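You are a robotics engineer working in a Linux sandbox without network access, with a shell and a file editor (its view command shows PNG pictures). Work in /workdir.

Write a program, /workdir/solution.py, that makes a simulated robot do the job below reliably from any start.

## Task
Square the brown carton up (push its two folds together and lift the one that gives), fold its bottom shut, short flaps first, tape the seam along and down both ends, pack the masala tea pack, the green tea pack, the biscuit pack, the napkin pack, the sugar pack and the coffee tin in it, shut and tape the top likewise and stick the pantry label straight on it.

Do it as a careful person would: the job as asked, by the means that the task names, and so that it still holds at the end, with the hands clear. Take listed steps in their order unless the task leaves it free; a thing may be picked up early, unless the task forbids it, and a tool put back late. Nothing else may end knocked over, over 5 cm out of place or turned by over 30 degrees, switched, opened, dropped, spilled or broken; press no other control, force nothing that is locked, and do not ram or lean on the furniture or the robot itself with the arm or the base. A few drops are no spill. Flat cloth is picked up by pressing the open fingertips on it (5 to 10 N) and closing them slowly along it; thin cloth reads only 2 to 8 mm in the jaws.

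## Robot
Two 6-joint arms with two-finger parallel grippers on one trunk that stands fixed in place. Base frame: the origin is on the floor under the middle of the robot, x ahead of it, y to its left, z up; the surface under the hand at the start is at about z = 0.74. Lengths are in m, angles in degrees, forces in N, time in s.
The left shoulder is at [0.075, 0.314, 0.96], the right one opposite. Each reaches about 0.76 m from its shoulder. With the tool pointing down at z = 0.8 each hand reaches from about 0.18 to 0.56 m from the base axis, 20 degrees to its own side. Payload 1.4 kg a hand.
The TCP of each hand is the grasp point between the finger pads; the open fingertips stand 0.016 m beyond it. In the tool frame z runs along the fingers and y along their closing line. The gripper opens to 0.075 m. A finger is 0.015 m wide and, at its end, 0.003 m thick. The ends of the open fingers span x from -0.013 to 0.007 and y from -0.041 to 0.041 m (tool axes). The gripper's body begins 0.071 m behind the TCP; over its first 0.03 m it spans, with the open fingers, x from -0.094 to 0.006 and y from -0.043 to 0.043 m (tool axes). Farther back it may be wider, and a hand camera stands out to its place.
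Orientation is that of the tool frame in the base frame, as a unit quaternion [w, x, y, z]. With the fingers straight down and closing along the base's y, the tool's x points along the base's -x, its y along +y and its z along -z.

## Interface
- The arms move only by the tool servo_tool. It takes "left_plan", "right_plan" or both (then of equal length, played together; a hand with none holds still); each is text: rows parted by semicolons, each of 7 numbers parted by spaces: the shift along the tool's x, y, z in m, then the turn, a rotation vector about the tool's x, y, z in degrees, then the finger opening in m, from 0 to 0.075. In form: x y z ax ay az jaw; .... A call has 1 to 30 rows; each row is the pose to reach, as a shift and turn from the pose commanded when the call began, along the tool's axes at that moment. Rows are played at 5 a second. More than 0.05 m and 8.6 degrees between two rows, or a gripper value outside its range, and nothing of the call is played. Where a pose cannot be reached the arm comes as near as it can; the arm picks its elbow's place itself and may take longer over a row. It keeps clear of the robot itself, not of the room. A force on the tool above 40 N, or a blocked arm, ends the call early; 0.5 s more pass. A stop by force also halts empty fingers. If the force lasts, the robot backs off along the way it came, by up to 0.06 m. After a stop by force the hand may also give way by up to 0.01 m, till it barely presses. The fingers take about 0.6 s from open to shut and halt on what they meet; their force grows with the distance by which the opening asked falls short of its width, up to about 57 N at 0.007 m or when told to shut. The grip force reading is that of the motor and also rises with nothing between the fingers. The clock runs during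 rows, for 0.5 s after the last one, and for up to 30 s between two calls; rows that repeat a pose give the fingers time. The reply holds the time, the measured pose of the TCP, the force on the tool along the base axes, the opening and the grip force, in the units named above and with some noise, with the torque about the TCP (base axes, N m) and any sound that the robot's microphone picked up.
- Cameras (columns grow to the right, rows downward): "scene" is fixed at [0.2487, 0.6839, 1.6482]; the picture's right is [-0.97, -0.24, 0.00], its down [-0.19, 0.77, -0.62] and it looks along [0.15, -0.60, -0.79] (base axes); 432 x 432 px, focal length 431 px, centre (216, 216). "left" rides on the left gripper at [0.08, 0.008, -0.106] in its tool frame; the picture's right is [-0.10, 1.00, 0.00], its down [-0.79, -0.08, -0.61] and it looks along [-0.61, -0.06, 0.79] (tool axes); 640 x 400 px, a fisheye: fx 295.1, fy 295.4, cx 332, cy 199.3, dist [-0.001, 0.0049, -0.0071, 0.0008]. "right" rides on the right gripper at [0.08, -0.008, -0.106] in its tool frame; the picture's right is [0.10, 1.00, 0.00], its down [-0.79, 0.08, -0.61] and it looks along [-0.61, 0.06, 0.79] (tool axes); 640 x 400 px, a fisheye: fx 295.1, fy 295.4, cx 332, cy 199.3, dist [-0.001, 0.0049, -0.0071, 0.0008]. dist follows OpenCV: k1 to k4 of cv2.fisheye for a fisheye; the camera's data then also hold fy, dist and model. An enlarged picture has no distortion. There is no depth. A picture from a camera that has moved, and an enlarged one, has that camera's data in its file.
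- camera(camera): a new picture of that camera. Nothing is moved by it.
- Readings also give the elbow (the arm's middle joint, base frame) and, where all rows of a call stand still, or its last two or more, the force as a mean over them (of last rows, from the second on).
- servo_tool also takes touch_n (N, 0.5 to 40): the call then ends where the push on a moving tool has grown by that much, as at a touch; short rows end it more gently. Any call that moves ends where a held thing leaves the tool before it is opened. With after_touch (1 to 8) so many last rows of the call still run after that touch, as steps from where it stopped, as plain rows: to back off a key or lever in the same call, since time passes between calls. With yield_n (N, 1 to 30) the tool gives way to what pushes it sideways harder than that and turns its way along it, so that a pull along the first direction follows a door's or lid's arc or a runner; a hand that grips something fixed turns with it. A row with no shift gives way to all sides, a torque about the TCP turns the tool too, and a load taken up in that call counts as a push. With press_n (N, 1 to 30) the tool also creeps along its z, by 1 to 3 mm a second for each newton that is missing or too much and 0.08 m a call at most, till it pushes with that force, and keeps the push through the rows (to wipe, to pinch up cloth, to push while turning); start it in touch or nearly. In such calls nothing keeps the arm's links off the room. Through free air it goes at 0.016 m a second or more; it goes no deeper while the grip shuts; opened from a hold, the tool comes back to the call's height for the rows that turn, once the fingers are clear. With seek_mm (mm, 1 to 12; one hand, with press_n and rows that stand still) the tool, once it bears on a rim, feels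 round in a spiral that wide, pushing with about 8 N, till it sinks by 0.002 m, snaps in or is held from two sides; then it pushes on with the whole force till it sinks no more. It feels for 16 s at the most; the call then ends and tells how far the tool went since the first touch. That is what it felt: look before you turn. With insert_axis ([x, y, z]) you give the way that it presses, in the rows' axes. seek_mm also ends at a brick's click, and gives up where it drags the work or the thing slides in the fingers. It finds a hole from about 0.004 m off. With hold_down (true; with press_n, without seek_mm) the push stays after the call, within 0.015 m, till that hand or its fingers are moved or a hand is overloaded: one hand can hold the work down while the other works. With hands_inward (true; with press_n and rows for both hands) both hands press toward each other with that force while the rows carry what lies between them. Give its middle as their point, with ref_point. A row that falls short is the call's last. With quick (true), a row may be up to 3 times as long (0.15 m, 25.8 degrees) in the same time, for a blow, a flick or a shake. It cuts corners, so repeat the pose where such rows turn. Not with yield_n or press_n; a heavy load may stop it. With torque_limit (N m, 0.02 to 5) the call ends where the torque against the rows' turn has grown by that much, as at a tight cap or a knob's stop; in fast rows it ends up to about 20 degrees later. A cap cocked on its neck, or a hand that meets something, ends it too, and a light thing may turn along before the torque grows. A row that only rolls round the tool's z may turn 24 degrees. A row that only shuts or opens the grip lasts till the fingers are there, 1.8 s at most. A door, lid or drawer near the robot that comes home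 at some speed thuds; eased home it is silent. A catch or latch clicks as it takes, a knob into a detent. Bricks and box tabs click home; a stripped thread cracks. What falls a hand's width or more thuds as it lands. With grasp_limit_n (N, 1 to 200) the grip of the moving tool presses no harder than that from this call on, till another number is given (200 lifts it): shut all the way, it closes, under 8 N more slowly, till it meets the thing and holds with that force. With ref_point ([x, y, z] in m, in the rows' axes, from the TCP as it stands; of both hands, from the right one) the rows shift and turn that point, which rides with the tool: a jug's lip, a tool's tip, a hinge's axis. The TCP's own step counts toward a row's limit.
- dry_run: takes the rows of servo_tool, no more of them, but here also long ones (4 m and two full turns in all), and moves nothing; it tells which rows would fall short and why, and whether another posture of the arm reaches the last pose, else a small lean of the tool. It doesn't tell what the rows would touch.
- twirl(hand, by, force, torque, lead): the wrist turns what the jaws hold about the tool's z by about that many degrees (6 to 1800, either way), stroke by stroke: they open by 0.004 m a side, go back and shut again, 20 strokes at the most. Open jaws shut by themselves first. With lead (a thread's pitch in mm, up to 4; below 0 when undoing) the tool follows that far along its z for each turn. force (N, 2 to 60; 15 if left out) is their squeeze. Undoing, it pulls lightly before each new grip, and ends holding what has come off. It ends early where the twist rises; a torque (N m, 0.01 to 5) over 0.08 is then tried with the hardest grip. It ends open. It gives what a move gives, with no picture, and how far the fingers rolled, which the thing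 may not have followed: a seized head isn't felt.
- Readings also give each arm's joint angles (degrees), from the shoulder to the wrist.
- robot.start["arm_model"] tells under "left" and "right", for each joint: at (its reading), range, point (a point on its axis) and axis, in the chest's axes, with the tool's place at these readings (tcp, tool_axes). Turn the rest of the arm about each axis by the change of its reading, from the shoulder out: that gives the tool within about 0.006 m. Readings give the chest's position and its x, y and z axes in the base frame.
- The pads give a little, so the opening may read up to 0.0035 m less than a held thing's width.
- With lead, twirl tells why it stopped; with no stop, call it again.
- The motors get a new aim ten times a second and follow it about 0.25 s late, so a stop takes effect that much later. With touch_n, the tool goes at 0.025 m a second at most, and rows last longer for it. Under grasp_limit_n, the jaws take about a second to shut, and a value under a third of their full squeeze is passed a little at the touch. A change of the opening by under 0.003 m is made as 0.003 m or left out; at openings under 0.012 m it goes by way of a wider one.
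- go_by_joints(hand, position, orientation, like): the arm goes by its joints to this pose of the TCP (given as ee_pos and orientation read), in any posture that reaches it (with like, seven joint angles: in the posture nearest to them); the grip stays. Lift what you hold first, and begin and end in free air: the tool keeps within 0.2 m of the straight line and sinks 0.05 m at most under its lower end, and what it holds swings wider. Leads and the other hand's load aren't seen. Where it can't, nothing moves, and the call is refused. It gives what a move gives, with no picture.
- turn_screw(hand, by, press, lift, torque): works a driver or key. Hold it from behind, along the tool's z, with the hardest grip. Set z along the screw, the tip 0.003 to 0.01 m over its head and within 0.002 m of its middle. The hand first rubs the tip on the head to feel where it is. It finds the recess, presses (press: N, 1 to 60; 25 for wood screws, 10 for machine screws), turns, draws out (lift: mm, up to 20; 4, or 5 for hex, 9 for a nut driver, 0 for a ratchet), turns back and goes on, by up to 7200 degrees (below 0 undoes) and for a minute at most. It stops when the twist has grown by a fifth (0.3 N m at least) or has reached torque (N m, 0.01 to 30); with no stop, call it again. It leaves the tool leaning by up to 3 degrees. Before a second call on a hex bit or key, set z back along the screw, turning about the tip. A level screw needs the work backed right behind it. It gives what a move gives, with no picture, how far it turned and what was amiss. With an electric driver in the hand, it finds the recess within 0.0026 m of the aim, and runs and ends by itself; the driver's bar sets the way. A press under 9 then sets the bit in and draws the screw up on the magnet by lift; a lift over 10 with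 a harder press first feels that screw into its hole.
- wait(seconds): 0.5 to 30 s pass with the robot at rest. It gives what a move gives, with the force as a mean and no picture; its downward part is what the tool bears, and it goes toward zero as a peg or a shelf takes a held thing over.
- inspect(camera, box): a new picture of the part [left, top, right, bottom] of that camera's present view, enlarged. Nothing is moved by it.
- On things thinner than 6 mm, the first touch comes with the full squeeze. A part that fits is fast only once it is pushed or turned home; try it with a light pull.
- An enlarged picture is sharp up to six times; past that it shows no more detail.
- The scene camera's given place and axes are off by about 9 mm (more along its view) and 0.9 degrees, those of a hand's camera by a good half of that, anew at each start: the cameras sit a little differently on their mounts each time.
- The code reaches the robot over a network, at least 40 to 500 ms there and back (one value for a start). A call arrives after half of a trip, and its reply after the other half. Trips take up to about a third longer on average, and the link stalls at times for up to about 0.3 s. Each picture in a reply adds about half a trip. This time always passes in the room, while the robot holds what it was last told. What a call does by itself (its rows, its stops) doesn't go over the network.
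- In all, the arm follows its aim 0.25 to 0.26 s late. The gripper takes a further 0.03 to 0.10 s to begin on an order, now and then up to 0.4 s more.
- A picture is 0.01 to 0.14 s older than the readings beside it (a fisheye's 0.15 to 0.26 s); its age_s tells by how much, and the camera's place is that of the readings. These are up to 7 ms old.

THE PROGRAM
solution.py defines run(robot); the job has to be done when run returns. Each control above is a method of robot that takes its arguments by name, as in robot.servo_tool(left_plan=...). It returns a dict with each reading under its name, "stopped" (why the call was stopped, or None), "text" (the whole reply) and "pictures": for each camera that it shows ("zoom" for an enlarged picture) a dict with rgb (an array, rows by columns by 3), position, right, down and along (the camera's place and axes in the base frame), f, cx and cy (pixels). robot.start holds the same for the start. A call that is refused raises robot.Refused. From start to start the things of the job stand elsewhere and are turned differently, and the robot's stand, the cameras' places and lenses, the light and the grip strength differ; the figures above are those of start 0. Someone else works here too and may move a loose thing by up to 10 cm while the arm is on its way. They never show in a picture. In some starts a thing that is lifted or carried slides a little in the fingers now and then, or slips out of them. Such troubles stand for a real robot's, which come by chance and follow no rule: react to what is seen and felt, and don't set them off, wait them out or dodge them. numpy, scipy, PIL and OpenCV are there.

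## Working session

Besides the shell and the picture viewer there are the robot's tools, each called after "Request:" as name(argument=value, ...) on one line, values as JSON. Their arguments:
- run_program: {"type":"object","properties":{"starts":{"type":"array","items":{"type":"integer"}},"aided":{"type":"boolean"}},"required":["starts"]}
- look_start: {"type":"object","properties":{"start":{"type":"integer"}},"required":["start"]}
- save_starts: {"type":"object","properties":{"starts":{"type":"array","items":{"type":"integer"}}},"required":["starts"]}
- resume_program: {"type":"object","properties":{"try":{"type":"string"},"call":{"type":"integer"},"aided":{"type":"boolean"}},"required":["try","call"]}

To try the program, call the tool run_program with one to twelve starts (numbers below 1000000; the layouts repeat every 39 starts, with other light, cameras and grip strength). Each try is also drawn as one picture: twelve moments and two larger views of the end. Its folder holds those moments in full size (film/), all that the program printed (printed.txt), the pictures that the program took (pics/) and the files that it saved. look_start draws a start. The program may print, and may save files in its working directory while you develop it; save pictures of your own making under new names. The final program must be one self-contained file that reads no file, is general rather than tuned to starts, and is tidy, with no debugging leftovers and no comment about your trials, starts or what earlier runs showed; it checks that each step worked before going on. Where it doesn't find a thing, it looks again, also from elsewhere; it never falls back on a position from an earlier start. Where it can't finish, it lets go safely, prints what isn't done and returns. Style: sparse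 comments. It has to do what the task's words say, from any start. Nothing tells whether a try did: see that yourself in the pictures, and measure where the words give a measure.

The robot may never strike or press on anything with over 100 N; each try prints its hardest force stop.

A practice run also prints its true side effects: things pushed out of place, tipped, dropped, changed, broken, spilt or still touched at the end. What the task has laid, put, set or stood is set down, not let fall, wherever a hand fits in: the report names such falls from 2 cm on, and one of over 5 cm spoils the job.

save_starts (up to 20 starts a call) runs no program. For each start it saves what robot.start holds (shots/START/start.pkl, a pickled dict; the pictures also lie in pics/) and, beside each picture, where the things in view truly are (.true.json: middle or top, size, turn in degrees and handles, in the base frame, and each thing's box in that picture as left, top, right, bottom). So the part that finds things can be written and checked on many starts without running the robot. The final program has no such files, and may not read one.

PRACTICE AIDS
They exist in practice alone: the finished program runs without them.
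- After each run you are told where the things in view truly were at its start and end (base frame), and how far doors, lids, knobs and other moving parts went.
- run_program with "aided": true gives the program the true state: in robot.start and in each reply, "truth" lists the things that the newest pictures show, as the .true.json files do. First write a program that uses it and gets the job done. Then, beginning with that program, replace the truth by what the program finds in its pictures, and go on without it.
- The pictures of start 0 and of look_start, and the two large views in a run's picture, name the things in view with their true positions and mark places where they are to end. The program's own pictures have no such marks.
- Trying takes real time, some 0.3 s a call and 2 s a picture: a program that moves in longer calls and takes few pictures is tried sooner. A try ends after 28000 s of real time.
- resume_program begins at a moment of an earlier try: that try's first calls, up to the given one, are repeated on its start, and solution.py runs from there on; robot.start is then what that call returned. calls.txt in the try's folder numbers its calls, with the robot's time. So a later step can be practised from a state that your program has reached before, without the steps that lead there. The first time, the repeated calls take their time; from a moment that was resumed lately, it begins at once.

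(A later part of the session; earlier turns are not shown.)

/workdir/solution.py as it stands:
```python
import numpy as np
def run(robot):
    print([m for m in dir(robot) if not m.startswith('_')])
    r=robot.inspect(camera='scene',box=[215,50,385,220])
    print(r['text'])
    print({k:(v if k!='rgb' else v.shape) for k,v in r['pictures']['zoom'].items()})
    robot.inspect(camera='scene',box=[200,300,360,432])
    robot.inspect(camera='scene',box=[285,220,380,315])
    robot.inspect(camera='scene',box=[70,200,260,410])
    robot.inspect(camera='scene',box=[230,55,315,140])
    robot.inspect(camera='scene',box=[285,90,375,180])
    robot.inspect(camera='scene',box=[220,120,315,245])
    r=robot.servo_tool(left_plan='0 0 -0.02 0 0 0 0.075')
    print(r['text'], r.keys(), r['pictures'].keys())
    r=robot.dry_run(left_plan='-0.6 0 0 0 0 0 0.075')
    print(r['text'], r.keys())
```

```bash
cd /workdir; ls -R runs/003_start3; cat runs/003_start3/calls.txt; cat > /tmp/mont.py <<'E'
import sys
from PIL import Image
# usage: mont.py out cols width files...
out=sys.argv[1]; cols=int(sys.argv[2]); w=int(sys.argv[3]); fs=sys.argv[4:]
ims=[Image.open(f).convert('RGB') for f in fs]
ims=[i.resize((w,int(i.height*w/i.width)),Image.LANCZOS) for i in ims]
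h=max(i.height for i in ims); rows=(len(ims)+cols-1)//cols
M=Image.new('RGB',(cols*w,rows*h))
for k,i in enumerate(ims): M.paste(i,((k%cols)*w,(k//cols)*h))
M.save(out)
E
mkdir -p tools; cp /tmp/mont.py tools/; python3 tools/mont.py /tmp/m.png 3 560 $(ls runs/003_start3/pics/*zoom.png | tail -6)
```

```text
runs/003_start3:
calls.txt
film
film.png
pics
printed.txt
solution.py

runs/003_start3/film:
00_0s.png
01_0s.png
02_0s.png
03_0s.png
04_0s.png
05_0s.png
06_5s.png
07_5s.png
08_5s.png
09_5s.png
10_5s.png
11_5s.png

runs/003_start3/pics:
000_left.json
000_left.png
000_right.json
000_right.png
000_scene.json
000_scene.png
001_zoom.json
001_zoom.png
002_zoom.json
002_zoom.png
003_zoom.json
003_zoom.png
004_zoom.json
004_zoom.png
005_zoom.json
005_zoom.png
006_zoom.json
006_zoom.png
007_zoom.json
007_zoom.png
1 0.2 s inspect
2 0.7 s inspect
3 1.2 s inspect
4 1.7 s inspect
5 2.2 s inspect
6 2.7 s inspect
7 3.2 s inspect
8 4.3 s servo_tool
9 4.8 s dry_run
```

View /tmp/m.png

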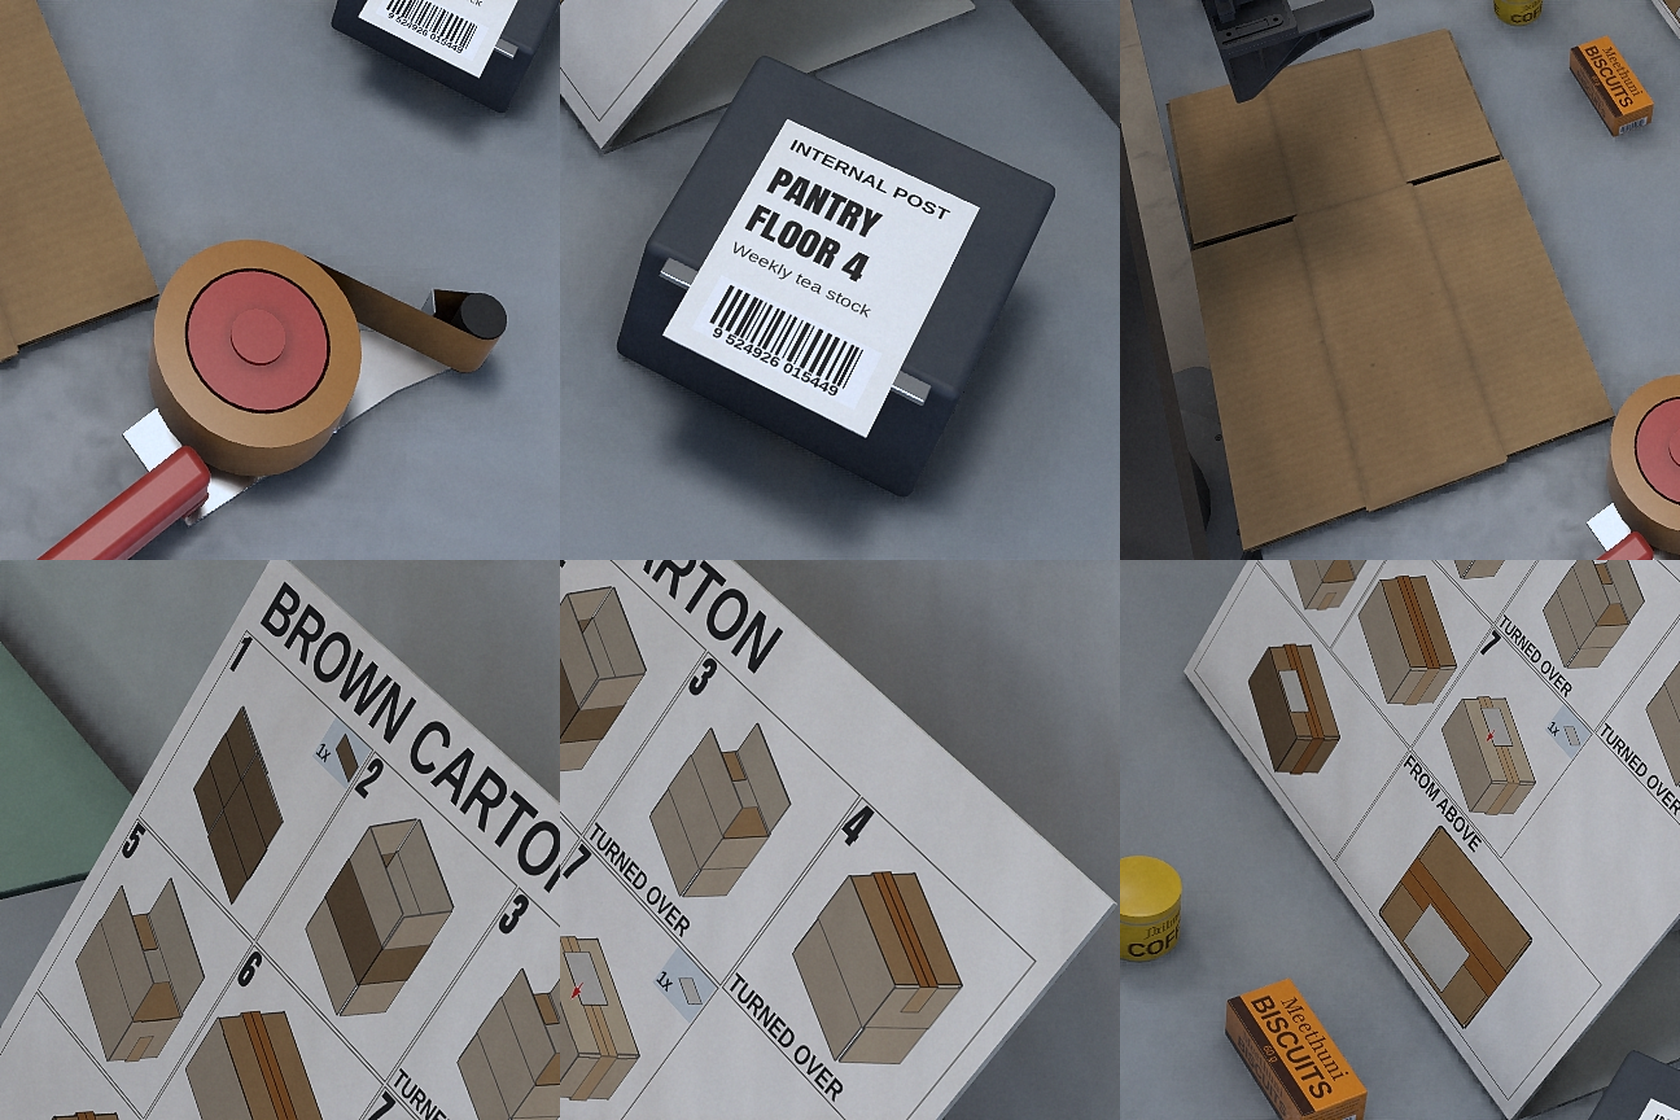

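```bash
cd /workdir; mkdir -p src exp; python3 -c "
import numpy,scipy,cv2,PIL;print(numpy.__version__,scipy.__version__,cv2.__version__,PIL.__version__)
import importlib
for m in ['matplotlib','numba','sklearn','skimage']:
    print(m, importlib.util.find_spec(m) is not None)
" 2>&1 | tail -5
cat > src/a_base.py <<'E'
import math

import cv2
import numpy as np
from scipy.optimize import least_squares
from scipy.spatial.transform import Rotation

TABLE = 0.74
OPEN = 0.075
HANDS = ('left', 'right')
X, Y, Z = np.eye(3)


def vec(*a):
    return np.array(a, float)


def unit(v):
    return np.asarray(v, float) / np.linalg.norm(v)


def rot(axis, degrees):
    return Rotation.from_rotvec(unit(axis) * math.radians(degrees)).as_matrix()


def rotvec(R):
    return Rotation.from_matrix(R).as_rotvec()


def from_rotvec(w):
    return Rotation.from_rotvec(w).as_matrix()


def angle(Ra, Rb):
    return math.degrees(np.linalg.norm(rotvec(Ra.T @ Rb)))


def frame(z, x=None, y=None):
    """Axes with the given z and, as nearly as possible, the given x or y."""
    z = unit(z)
    y = unit(np.cross(z, x)) if y is None else unit(y - z * (z @ y))
    return np.column_stack([np.cross(y, z), y, z])


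def wrap(a, period=360.0):
    return (a + period / 2) % period - period / 2


class Pose:
    def __init__(self, p, R=None):
        self.p = np.array(p, float)
        self.R = np.eye(3) if R is None else np.array(R, float)

    def __matmul__(self, other):
        if isinstance(other, Pose):
            return Pose(self.p + self.R @ other.p, self.R @ other.R)
        return np.asarray(other, float) @ self.R.T + self.p

    def inv(self):
        return Pose(-self.R.T @ self.p, self.R.T)

    def shifted(self, d):
        return Pose(self.p + d, self.R)

    def toward(self, other, t):
        return Pose(self.p + t * (other.p - self.p), self.R @ from_rotvec(t * rotvec(self.R.T @ other.R)))

    def __repr__(self):
        return f'{np.round(self.p, 4).tolist()} x{np.round(self.R[:, 0], 2).tolist()} z{np.round(self.R[:, 2], 2).tolist()}'


class Chain:
    """Kinematics of one arm, from the robot's own arm model."""
    USED = [0, 1, 3, 4, 5, 6]

    def __init__(self, model, chest):
        self.q0 = np.array(model['at'], float)[self.USED]
        self.lo, self.hi = np.array(model['range'], float)[self.USED].T
        self.points = np.array(model['point'], float)[self.USED] + chest
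        self.axes = np.array([unit(model['axis'][i]) for i in self.USED])
        axes = np.array(model['tool_axes'], float)
        self.tool = Pose(np.array(model['tcp']) + chest, frame(axes[2], x=axes[0]))
        self.skew = [np.cross(np.eye(3), a) for a in self.axes]

    def forward(self, q):
        R, t, points, axes = np.eye(3), np.zeros(3), [], []
        for a, c, K, d in zip(self.axes, self.points, self.skew, np.radians(q - self.q0)):
            points.append(R @ c + t)
            axes.append(R @ a)
            turn = np.eye(3) + math.sin(d) * K + (1 - math.cos(d)) * K @ K
            t = t + R @ (c - turn @ c)
            R = R @ turn
        return Pose(t, R) @ self.tool, np.array(points), np.array(axes)

    def solve(self, pose, q, margin=2.0):
        """Joint angles for a pose, and what they miss it by."""
        q = np.array(q, float)
        for _ in range(40):
            now, points, axes = self.forward(q)
            e = np.r_[pose.p - now.p, 0.2 * cv2.Rodrigues(pose.R @ now.R.T)[0].ravel()]
            if np.linalg.norm(e) < 3e-4:
                break
            J = np.vstack([np.cross(axes, now.p - points).T, 0.2 * axes.T])
            step = np.degrees(J.T @ np.linalg.solve(J @ J.T + 1e-4 * np.eye(6), e))
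            moved = np.clip(q + step * min(1, 25 / (np.abs(step).max() + 1e-9)), self.lo + margin, self.hi - margin)
            if np.abs(moved - q).max() < 0.01:
                break
            q = moved
        return q, np.linalg.norm(e)
E
cat > src/b_motion.py <<'E'


class Rig:
    """Both arms: keeps the commanded poses and turns waypoints into rows."""

    def __init__(self, robot):
        self.robot = robot
        self.last = robot.start
        chest = np.array(robot.start['chest position'])
        self.chain = {h: Chain(robot.start['arm_model'][h], chest) for h in HANDS}
        self.cmd = {h: self.pose(h) for h in HANDS}
        self.jaw = {h: min(OPEN, self.width(h)) for h in HANDS}

    def pose(self, hand):
        w, x, y, z = self.last[hand + '_orientation']
        return Pose(self.last[hand + '_ee_pos'], Rotation.from_quat([x, y, z, w]).as_matrix())

    def joints(self, hand):
        return np.array(self.last[hand + '_joint angles'], float)[Chain.USED]

    def width(self, hand):
        return self.last[hand + '_gripper_width']

    def force(self, hand):
        return np.array(self.last[hand + '_wrist_force'])

    def move(self, left=None, right=None, speed=0.15, spin=40.0, **options):
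        """Each hand gets a list of waypoints: a pose, an opening, or (pose, opening). Both lists are played in step."""
        plans = {h: p if isinstance(p, list) else [p] for h, p in (('left', left), ('right', right)) if p is not None}
        rows = {h: [] for h in plans}
        at = {h: (self.cmd[h], self.jaw[h]) for h in plans}
        for k in range(max(len(p) for p in plans.values())):
            goal, n = {}, 1
            for h, plan in plans.items():
                w = plan[k] if k < len(plan) else None
                goal[h] = at[h] if w is None else w if isinstance(w, tuple) else (w, at[h][1]) if isinstance(w, Pose) else (at[h][0], w)
                n = max(n, np.linalg.norm(goal[h][0].p - at[h][0].p) / (0.2 * min(speed, 0.24)),
                        angle(goal[h][0].R, at[h][0].R) / (0.2 * min(spin, 42.0)))
            n = math.ceil(n - 1e-6)
            for h in plans:
                (a, ja), (b, jb) = at[h], goal[h]
                rows[h] += [(a.toward(b, i / n), ja + (jb - ja) * i / n) for i in range(1, n + 1)]
            at = goal
        total = len(next(iter(rows.values())))
        size = math.ceil(total / math.ceil(total / 30))
        for first in range(0, total, size):
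            if self.play({h: r[first:first + size] for h, r in rows.items()}, **options):
                break
        return self.last['stopped']

    def play(self, rows, **options):
        for h, part in rows.items():
            back = self.cmd[h].inv()
            steps = [(back @ pose, jaw) for pose, jaw in part]
            options[h + '_plan'] = '; '.join(
                ' '.join(f'{v:.5f}' for v in (*s.p, *np.degrees(rotvec(s.R)), min(max(jaw, 0), OPEN))) for s, jaw in steps)
        self.last = self.robot.servo_tool(**options)
        for h, part in rows.items():
            self.cmd[h], self.jaw[h] = part[-1]
            if self.last['stopped']:
                self.cmd[h] = self.pose(h)
        return self.last['stopped']

    def look(self, camera):
        return self.robot.camera(camera=camera)['pictures'][camera]
E
cat > exp/dev.py <<'E'


import pickle, os
def show(g, tag='', hands=HANDS):
    for h in hands:
        p = g.pose(h); c = g.cmd[h]
        print(f"{tag} t={g.last['clock']} {h[0]} at {np.round(p.p,3).tolist()} off {np.round((p.p-c.p)*1000).astype(int).tolist()} {np.round(np.degrees(rotvec(p.R@c.R.T)),1).tolist()} F {np.round(g.force(h)).astype(int).tolist()} w {g.width(h)} q {np.round(g.joints(h)).astype(int).tolist()}", g.last['stopped'] or '')
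def truth(r):
    t = r.get('truth') or []
    if isinstance(t, dict): t = t.get('things', t)
    return {x['name']: x for x in t}
def down(yaw=0, tilt=0, az=0):
    return rot(np.cross(rot(Z,az)@X, Z), tilt) @ rot(Z, yaw) @ frame(-Z, x=-X)
E
cat > mk.sh <<'E'
#!/bin/bash
# mk.sh exp/file.py : library + dev helpers + experiment -> solution.py
cd /workdir; cat src/*.py exp/dev.py "$@" > solution.py; python3 -m py_compile solution.py
E
chmod +x mk.sh
cat > exp/e1.py <<'E'
def run(robot):
    print(os.getcwd(), os.path.exists('/workdir/src'))
    g = Rig(robot)
    show(g,'start')
    s = dict(g.cmd)
    G = vec(0.51,-0.56,0.769)
    g.move(right=Pose([0.50,-0.56,0.92], down()), left=Pose([0.35,0.25,0.95],down(0,30)))
    show(g,'a')
    r=robot.camera(camera='right'); print(r['text'], truth(r).get('red tape gun'))
    robot.inspect(camera='right',box=[230,30,430,230])
    g.move(right=Pose([0.60,-0.48,0.86], down(0,30,-50)))
    show(g,'b')
    robot.camera(camera='right')
    g.move(right=Pose([0.56,-0.46,0.84], frame(vec(0.5,-0.7,-0.45),x=Z)@rot(Z,90)))
    show(g,'c')
    robot.camera(camera='right')
    robot.camera(camera='scene')
    g.move(right=Pose([0.60,-0.36,0.88], down(0,60,20)))
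    show(g,'d')
    robot.camera(camera='right')
    g.move(**s)
    show(g,'back')
    robot.inspect(camera='scene',box=[310,320,432,432])
E
./mk.sh exp/e1.py
```

```text
2.3.5 1.16.1 4.12.0 12.3.0
matplotlib False
numba False
sklearn False
skimage False
```

Request:
run_program(starts=[26], aided=true)

```text
start 26: the program ran to its end; ended at 15 s after 12 calls; force stops 0; side effects: none; picture: runs/004_start26/film.png
truly, at the start (base frame, m): brown carton middle [0.424, -0.087, 0.742], turned -91.0 degrees; masala tea pack middle [0.293, 0.08, 0.76], turned 8.0 degrees; brown carton inside top [0.38, -0.086, 0.828], turned -91.0 degrees; green tea pack middle [0.352, 0.306, 0.76], turned 34.0 degrees; biscuit pack middle [0.395, 0.134, 0.755], turned -73.0 degrees; napkin pack middle [0.507, 0.179, 0.753], turned -116.0 degrees; sugar pack middle [0.606, -0.123, 0.757], turned -158.0 degrees; coffee tin middle [0.288, 0.172, 0.76], turned 135.0 degrees; pantry label middle [0.734, -0.294, 0.815], turned -113.0 degrees; brown carton right bottom flap middle [0.33, -0.295, 0.745], turned to -0.0 degrees (shut 90.0, open 0.0); brown carton back bottom flap middle [0.327, -0.255, 0.752], turned to 0.0 degrees (shut 90.0, open 0.0); fuse carrier middle [0.293, 0.7, 0.765], turned 180.0 degrees; parts board middle [0.293, 0.7, 0.757], turned -90.0 degrees; brown carton back wall middle [0.421, -0.257, 0.752], turned to 178.0 degrees (shut 90.0, open 0.0); red tape gun middle [0.51, -0.56, 0.769], turned 0.0 degrees; cover plate middle [0.453, 0.695, 0.753], turned -90.0 degrees
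truly, at the end (base frame, m): brown carton middle [0.424, -0.087, 0.742], turned -91.0 degrees; masala tea pack middle [0.293, 0.08, 0.76], turned 8.0 degrees; brown carton inside top [0.38, -0.086, 0.828], turned -91.0 degrees; green tea pack middle [0.352, 0.306, 0.76], turned 34.0 degrees; biscuit pack middle [0.395, 0.134, 0.755], turned -73.0 degrees; napkin pack middle [0.507, 0.179, 0.753], turned -116.0 degrees; sugar pack middle [0.606, -0.123, 0.757], turned -158.0 degrees; coffee tin middle [0.288, 0.172, 0.76], turned 135.0 degrees; pantry label middle [0.734, -0.294, 0.815], turned -113.0 degrees; brown carton back bottom flap middle [0.327, -0.255, 0.752], turned to 0.0 degrees (shut 90.0, open 0.0); fuse carrier middle [0.293, 0.7, 0.765], turned 180.0 degrees; parts board middle [0.293, 0.7, 0.757], turned -90.0 degrees; brown carton back wall middle [0.421, -0.257, 0.752], turned to 178.0 degrees (shut 90.0, open 0.0); cover plate middle [0.453, 0.695, 0.753], turned -90.0 degrees; brown carton right top flap middle [0.51, -0.298, 0.745], turned to -0.0 degrees (shut 90.0, open 0.0); red tape gun middle [0.51, -0.56, 0.769], turned 0.0 degrees
truly, parts that move: brown carton right bottom flap turns from 90 (shut) to 0 (open) degrees: -0 at the start, -0 to -0 on the way, -0 at the end; brown carton back bottom flap turns from 90 (shut) to 0 (open) degrees: 0 at the start, 0 to 0 on the way, 0 at the end; brown carton back wall turns from 90 (shut) to 0 (open) degrees: 178 at the start, 178 to 178 on the way, 178 at the end; brown carton back top flap turns from 90 (shut) to 0 (open) degrees: 0 at the start, 0 to 0 on the way, 0 at the end; brown carton left bottom flap turns from 90 (shut) to 0 (open) degrees: 0 at the start, 0 to 0 on the way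, 0 at the end; brown carton left wall turns from 90 (shut) to 0 (open) degrees: 2 at the start, 2 to 2 on the way, 2 at the end; brown carton right wall turns from 90 (shut) to 0 (open) degrees: 2 at the start, 2 to 2 on the way, 2 at the end; brown carton right top flap turns from 90 (shut) to 0 (open) degrees: -0 at the start, -0 to -0 on the way, -0 at the end
/workdir/runs/004_start26 True
start t=0.0 l at [0.257, 0.464, 1.011] off [0, 0, 0] [0.0, 0.0, 0.0] F [0, 0, 0] w 0.075 q [-34, 4, 93, 82, 91, -34] 
start t=0.0 r at [0.265, -0.46, 0.984] off [0, 0, 0] [0.0, 0.0, 0.0] F [0, 0, -1] w 0.075 q [-32, 5, 99, 76, 91, -32] 
a t=2.1 l at [0.331, 0.298, 0.965] off [-19, 48, 15] [-0.1, 6.9, -0.3] F [1, 1, 2] w 0.075 q [0, -12, 119, 50, 90, 0] 
a t=2.1 r at [0.429, -0.533, 0.943] off [-71, 27, 23] [-0.9, -0.6, -0.1] F [3, -1, 2] w 0.075 q [-29, 51, 40, 88, 90, -29] 
taken {'name': 'red tape gun', 'centre': [0.51, -0.56, 0.769], 'size': [0.307, 0.125, 0.058], 'yaw': 0.0, 'tilt': 0, 'foot_top_z': [0.74, 0.798], 'handles': [[0.417, -0.578, 0.769]]}
b t=4.5 l at [0.331, 0.298, 0.965] off [-19, 48, 15] [-0.0, 6.9, -0.4] F [1, 0, 0] w 0.075 q [0, -12, 119, 50, 90, 0] 
b t=4.5 r at [0.532, -0.453, 0.878] off [-68, 27, 18] [0.1, 0.1, 0.3] F [3, -1, 1] w 0.075 q [-11, 41, 76, 39, 108, -15] 
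c t=7.0 l at [0.331, 0.298, 0.965] off [-19, 48, 15] [-0.0, 6.9, -0.4] F [1, 1, 1] w 0.075 q [0, -12, 119, 50, 90, 0] 
c t=7.0 r at [0.493, -0.432, 0.86] off [-67, 28, 20] [0.2, -0.4, -0.1] F [1, 1, 2] w 0.075 q [2, 34, 120, -20, 138, -55] 
d t=10.8 l at [0.331, 0.298, 0.965] off [-19, 48, 15] [-0.0, 6.9, -0.4] F [1, 0, 1] w 0.075 q [0, -12, 119, 50, 90, 0] 
d t=10.8 r at [0.531, -0.331, 0.9] off [-69, 29, 20] [-0.9, -0.1, -0.1] F [0, -1, 0] w 0.075 q [-13, 19, 121, -15, 62, 1] 
back t=14.2 l at [0.254, 0.485, 1.025] off [-3, 21, 14] [0.1, 2.5, 0.2] F [-1, -1, -1] w 0.075 q [-37, 8, 86, 87, 92, -36] 
back t=14.2 r at [0.221, -0.42, 0.992] off [-44, 40, 8] [1.7, -4.5, -0.3] F [1, 0, 0] w 0.075 q [-32, -11, 111, 76, 87, -32]
```

```bash
cd /workdir; ls runs/004_start26/pics/*.png; python3 tools/mont.py /tmp/m.png 3 600 $(ls runs/004_start26/pics/*.png | tail -n +4)
```

```text
runs/004_start26/pics/000_left.png
runs/004_start26/pics/000_right.png
runs/004_start26/pics/000_scene.png
runs/004_start26/pics/002_right.png
runs/004_start26/pics/003_zoom.png
runs/004_start26/pics/005_right.png
runs/004_start26/pics/008_right.png
runs/004_start26/pics/009_scene.png
runs/004_start26/pics/011_right.png
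runs/004_start26/pics/014_zoom.png
```

View /tmp/m.png

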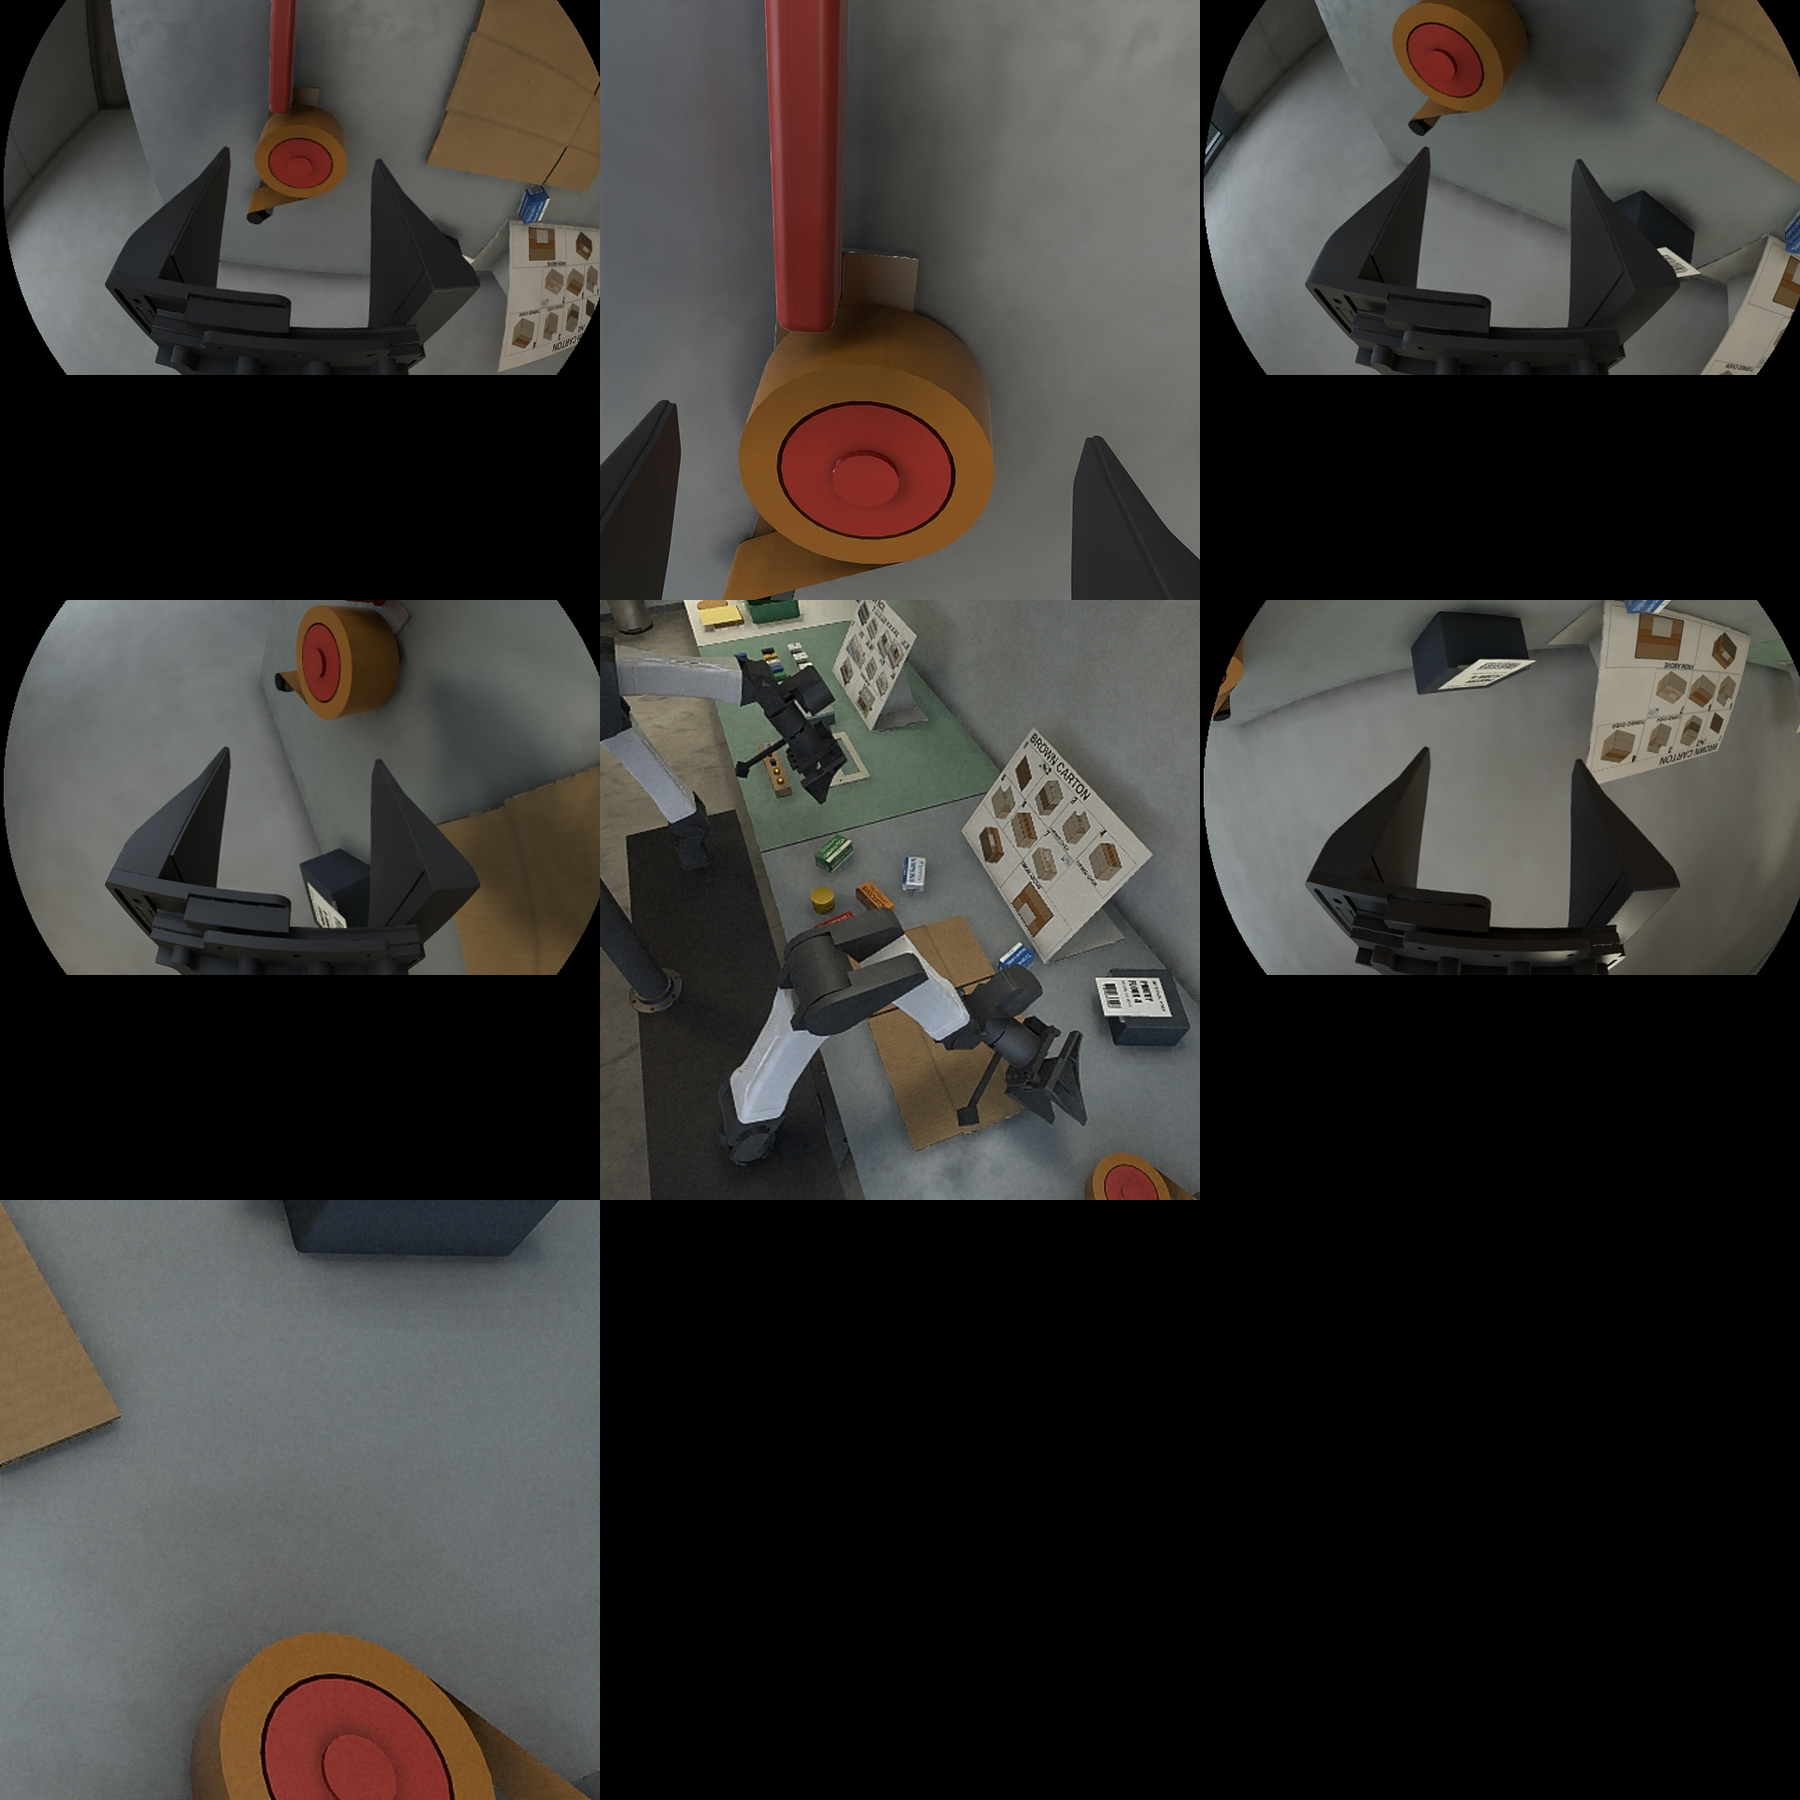

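```bash
cd /workdir; cat > exp/e1.py <<'E'
def extra(r):
    return [l for l in r['text'].split('\n') if not any(l.startswith(k) for k in ('clock','left_','right_','chest'))]
def run(robot):
    g = Rig(robot)
    show(g,'start')
    s = dict(g.cmd)
    robot.inspect(camera='scene',box=[290,325,362,397])
    r=robot.inspect(camera='scene',box=[190,330,292,432]); print(truth(r).get('red tape gun'))
    for k in range(2):
      for sp in (0.1,0.24):
        g.move(right=Pose([0.40,-0.2,0.85], down(30,20)), left=Pose([0.35,0.25,0.90],down(-40,30)),speed=sp)
        show(g,'a'); print(extra(g.last))
        g.move(**s,speed=sp)
        show(g,'back')
    g.move(right=Pose([0.70,-0.2,0.95], down()), left=Pose([0.35,0.25,0.90],down(-40,30)))
    show(g,'short'); print(extra(g.last), g.last.keys())
    g.cmd['right']=g.pose('right')
    g.move(right=g.cmd['right'])
    show(g,'still'); print(extra(g.last))
    g.move(right=Pose([0.42,-0.42,0.84], down(0,10)))
    show(g,'c'); print(extra(g.last))
    r=robot.camera(camera='right'); print(truth(r).get('red tape gun'))
    g.move(right=Pose([0.56,-0.5,0.85], down(0,15)))
    show(g,'d'); print(extra(g.last))
    r=robot.camera(camera='right'); print(truth(r).get('red tape gun'))
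    robot.inspect(camera='right',box=[230,30,430,230])
E
./mk.sh exp/e1.py
```

```text
(no output)
```

Request:
run_program(starts=[3], aided=true)

```text
start 3: the program ran to its end; ended at 34 s after 17 calls; force stops 0; side effects: none; picture: runs/005_start3/film.png
truly, at the start (base frame, m): brown carton middle [0.328, -0.017, 0.742], turned -93.0 degrees; masala tea pack middle [0.52, 0.28, 0.76], turned -1.0 degrees; brown carton inside top [0.284, -0.015, 0.828], turned -93.0 degrees; green tea pack middle [0.282, 0.382, 0.76], turned -158.0 degrees; biscuit pack middle [0.581, -0.032, 0.755], turned -87.0 degrees; napkin pack middle [0.407, 0.249, 0.753], turned 154.0 degrees; sugar pack middle [0.286, 0.231, 0.757], turned 143.0 degrees; coffee tin middle [0.544, 0.103, 0.76], turned 125.0 degrees; pantry label middle [0.687, -0.228, 0.815], turned -55.0 degrees; brown carton front bottom flap middle [0.235, -0.013, 0.742], turned to 0.0 degrees (shut 90.0, open 0.0); brown carton left bottom flap middle [0.24, 0.027, 0.749], turned to 0.0 degrees (shut 90.0, open 0.0); brown carton left wall middle [0.33, 0.023, 0.749], turned to 2.0 degrees (shut 90.0, open 0.0); brown carton back bottom flap middle [0.227, -0.183, 0.752], turned to 0.0 degrees (shut 90.0, open 0.0); brown carton back wall middle [0.321, -0.187, 0.752], turned to 178.0 degrees (shut 90.0, open 0.0); brown carton left top flap middle [0.42, 0.019, 0.749], turned to 0.0 degrees (shut 90.0, open 0.0); brown carton front top flap middle [0.422, -0.021, 0.742], turned to 0.0 degrees (shut 90.0, open 0.0)
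truly, at the end (base frame, m): brown carton middle [0.328, -0.017, 0.742], turned -93.0 degrees; masala tea pack middle [0.52, 0.28, 0.76], turned -1.0 degrees; brown carton inside top [0.284, -0.015, 0.828], turned -93.0 degrees; green tea pack middle [0.282, 0.382, 0.76], turned -158.0 degrees; biscuit pack middle [0.581, -0.032, 0.755], turned -87.0 degrees; napkin pack middle [0.407, 0.249, 0.753], turned 154.0 degrees; sugar pack middle [0.286, 0.231, 0.757], turned 143.0 degrees; coffee tin middle [0.544, 0.103, 0.76], turned 125.0 degrees; pantry label middle [0.687, -0.228, 0.815], turned -55.0 degrees; red tape gun middle [0.445, -0.387, 0.769], turned 13.0 degrees; brown carton left wall middle [0.33, 0.023, 0.749], turned to 2.0 degrees (shut 90.0, open 0.0); brown carton left bottom flap middle [0.24, 0.027, 0.749], turned to 0.0 degrees (shut 90.0, open 0.0); brown carton left top flap middle [0.42, 0.019, 0.749], turned to 0.0 degrees (shut 90.0, open 0.0); brown carton front bottom flap middle [0.235, -0.013, 0.742], turned to 0.0 degrees (shut 90.0, open 0.0); brown carton front top flap middle [0.422, -0.021, 0.742], turned to 0.0 degrees (shut 90.0, open 0.0); label feeder middle [0.709, -0.213, 0.777], turned -55.0 degrees
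truly, parts that move: brown carton front bottom flap turns from 90 (shut) to 0 (open) degrees: 0 at the start, 0 to 0 on the way, 0 at the end; brown carton left bottom flap turns from 90 (shut) to 0 (open) degrees: 0 at the start, 0 to 0 on the way, 0 at the end; brown carton left wall turns from 90 (shut) to 0 (open) degrees: 2 at the start, 2 to 2 on the way, 2 at the end; brown carton back bottom flap turns from 90 (shut) to 0 (open) degrees: 0 at the start, 0 to 0 on the way, 0 at the end; brown carton back wall turns from 90 (shut) to 0 (open) degrees: 178 at the start, 178 to 178 on the way, 178 at the end; brown carton left top flap turns from 90 (shut) to 0 (open) degrees: 0 at the start, 0 to 0 on the way, 0 at the end; brown carton front top flap turns from 90 (shut) to 0 (open) degrees: 0 at the start, 0 to 0 on the way, 0 at the end; brown carton back top flap turns from 90 (shut) to 0 (open) degrees: 0 at the start, 0 to 0 on the way, 0 at the end
-0.047, 0.958] off [-1, -1, -1] [-0.1, -0.3, 0.2] F [-1, -2, -2] w 0.0749 q [45, 19, 88, 73, 91, 45] 
short t=25.5 l at [0.319, 0.195, 0.95] off [-31, -55, 50] [-6.0, 16.4, 21.9] F [4, -2, 2] w 0.0749 q [26, 2, 109, 59, 98, 8] 
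short t=25.5 r at [0.432, -0.108, 0.954] off [-268, 93, 4] [-0.2, -0.5, 0.2] F [-1, 0, 0] w 0.0749 q [25, 46, 46, 88, 90, 25] 
['right hand out of reach, approached as far as the arm can: row 7 (row 7: joint 4 at its end (1 is at the shoulder); short by 0.025 m and 0.0 degrees)', "left joints allow a turn about the tool's z of: [130.0, -110.0]", "right joints allow a turn about the tool's z of: [90.0, -10.0]"] dict_keys(['stopped', 'text', 'clock', 'left_ee_pos', 'left_orientation', 'left_wrist_force', 'left_moment', 'left_gripper_width', 'left_grasp_force', 'left_joint angles', 'left_elbow', 'right_ee_pos', 'right_orientation', 'right_wrist_force', 'right_moment', 'right_gripper_width', 'right_grasp_force', 'right_joint angles', 'right_elbow', 'right hand out of reach, approached as far as the arm can', "left joints allow a turn about the tool's z of", "right joints allow a turn about the tool's z of", 'chest position', 'chest axes', 'truth', 'pictures'])
still t=26.6 l at [0.319, 0.196, 0.949] off [-31, -54, 49] [-6.0, 16.4, 21.9] F [1, 0, 0] w 0.0749 q [25, 2, 109, 58, 98, 8] 
still t=26.6 r at [0.432, -0.108, 0.954] off [0, 0, 0] [0.0, -0.0, -0.1] F [-2, 0, -1] w 0.0749 q [25, 46, 46, 88, 90, 25] 
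["right joints allow a turn about the tool's z of: [90.0, -10.0]"]
c t=29.8 l at [0.319, 0.196, 0.949] off [-31, -54, 49] [-5.9, 16.3, 21.9] F [0, 0, -1] w 0.0749 q [25, 2, 109, 58, 98, 8] 
c t=29.8 r at [0.421, -0.418, 0.842] off [1, 2, 2] [0.1, -0.1, -0.3] F [3, -1, 0] w 0.0749 q [-17, 30, 98, 43, 87, -17] 
["right joints allow a turn about the tool's z of: [140.0, -100.0]"]
{'name': 'red tape gun', 'centre': [0.445, -0.387, 0.769], 'size': [0.307, 0.125, 0.058], 'yaw': 13.0, 'tilt': 0, 'foot_top_z': [0.74, 0.798], 'handles': [[0.358, -0.425, 0.769]]}
d t=32.3 l at [0.319, 0.196, 0.949] off [-31, -54, 49] [-5.9, 16.3, 21.9] F [0, 0, 0] w 0.0749 q [25, 2, 109, 58, 98, 7] 
d t=32.3 r at [0.557, -0.496, 0.848] off [-3, 4, -2] [0.2, 0.7, -0.3] F [-4, 2, 0] w 0.0749 q [-21, 73, 18, 76, 85, -21] 
["right joints allow a turn about the tool's z of: [0.0, -100.0]"]
{'name': 'red tape gun', 'centre': [0.445, -0.387, 0.769], 'size': [0.307, 0.125, 0.058], 'yaw': 13.0, 'tilt': 0, 'foot_top_z': [0.74, 0.798], 'handles': [[0.358, -0.425, 0.769]]}
```

```bash
cd /workdir; cat >> tools/last.sh <<'E'
#!/bin/bash
# last.sh cols width [skip] : montage of the pictures of the newest run
d=$(ls -d /workdir/runs/* | sort | tail -1)
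python3 /workdir/tools/mont.py /tmp/m.png $1 $2 $(ls $d/pics/*.png | grep -v /000_ | tail -n +${3:-1} | head -n ${4:-99})
E
chmod +x tools/last.sh; tools/last.sh 3 480
```

```text
(no output)
```

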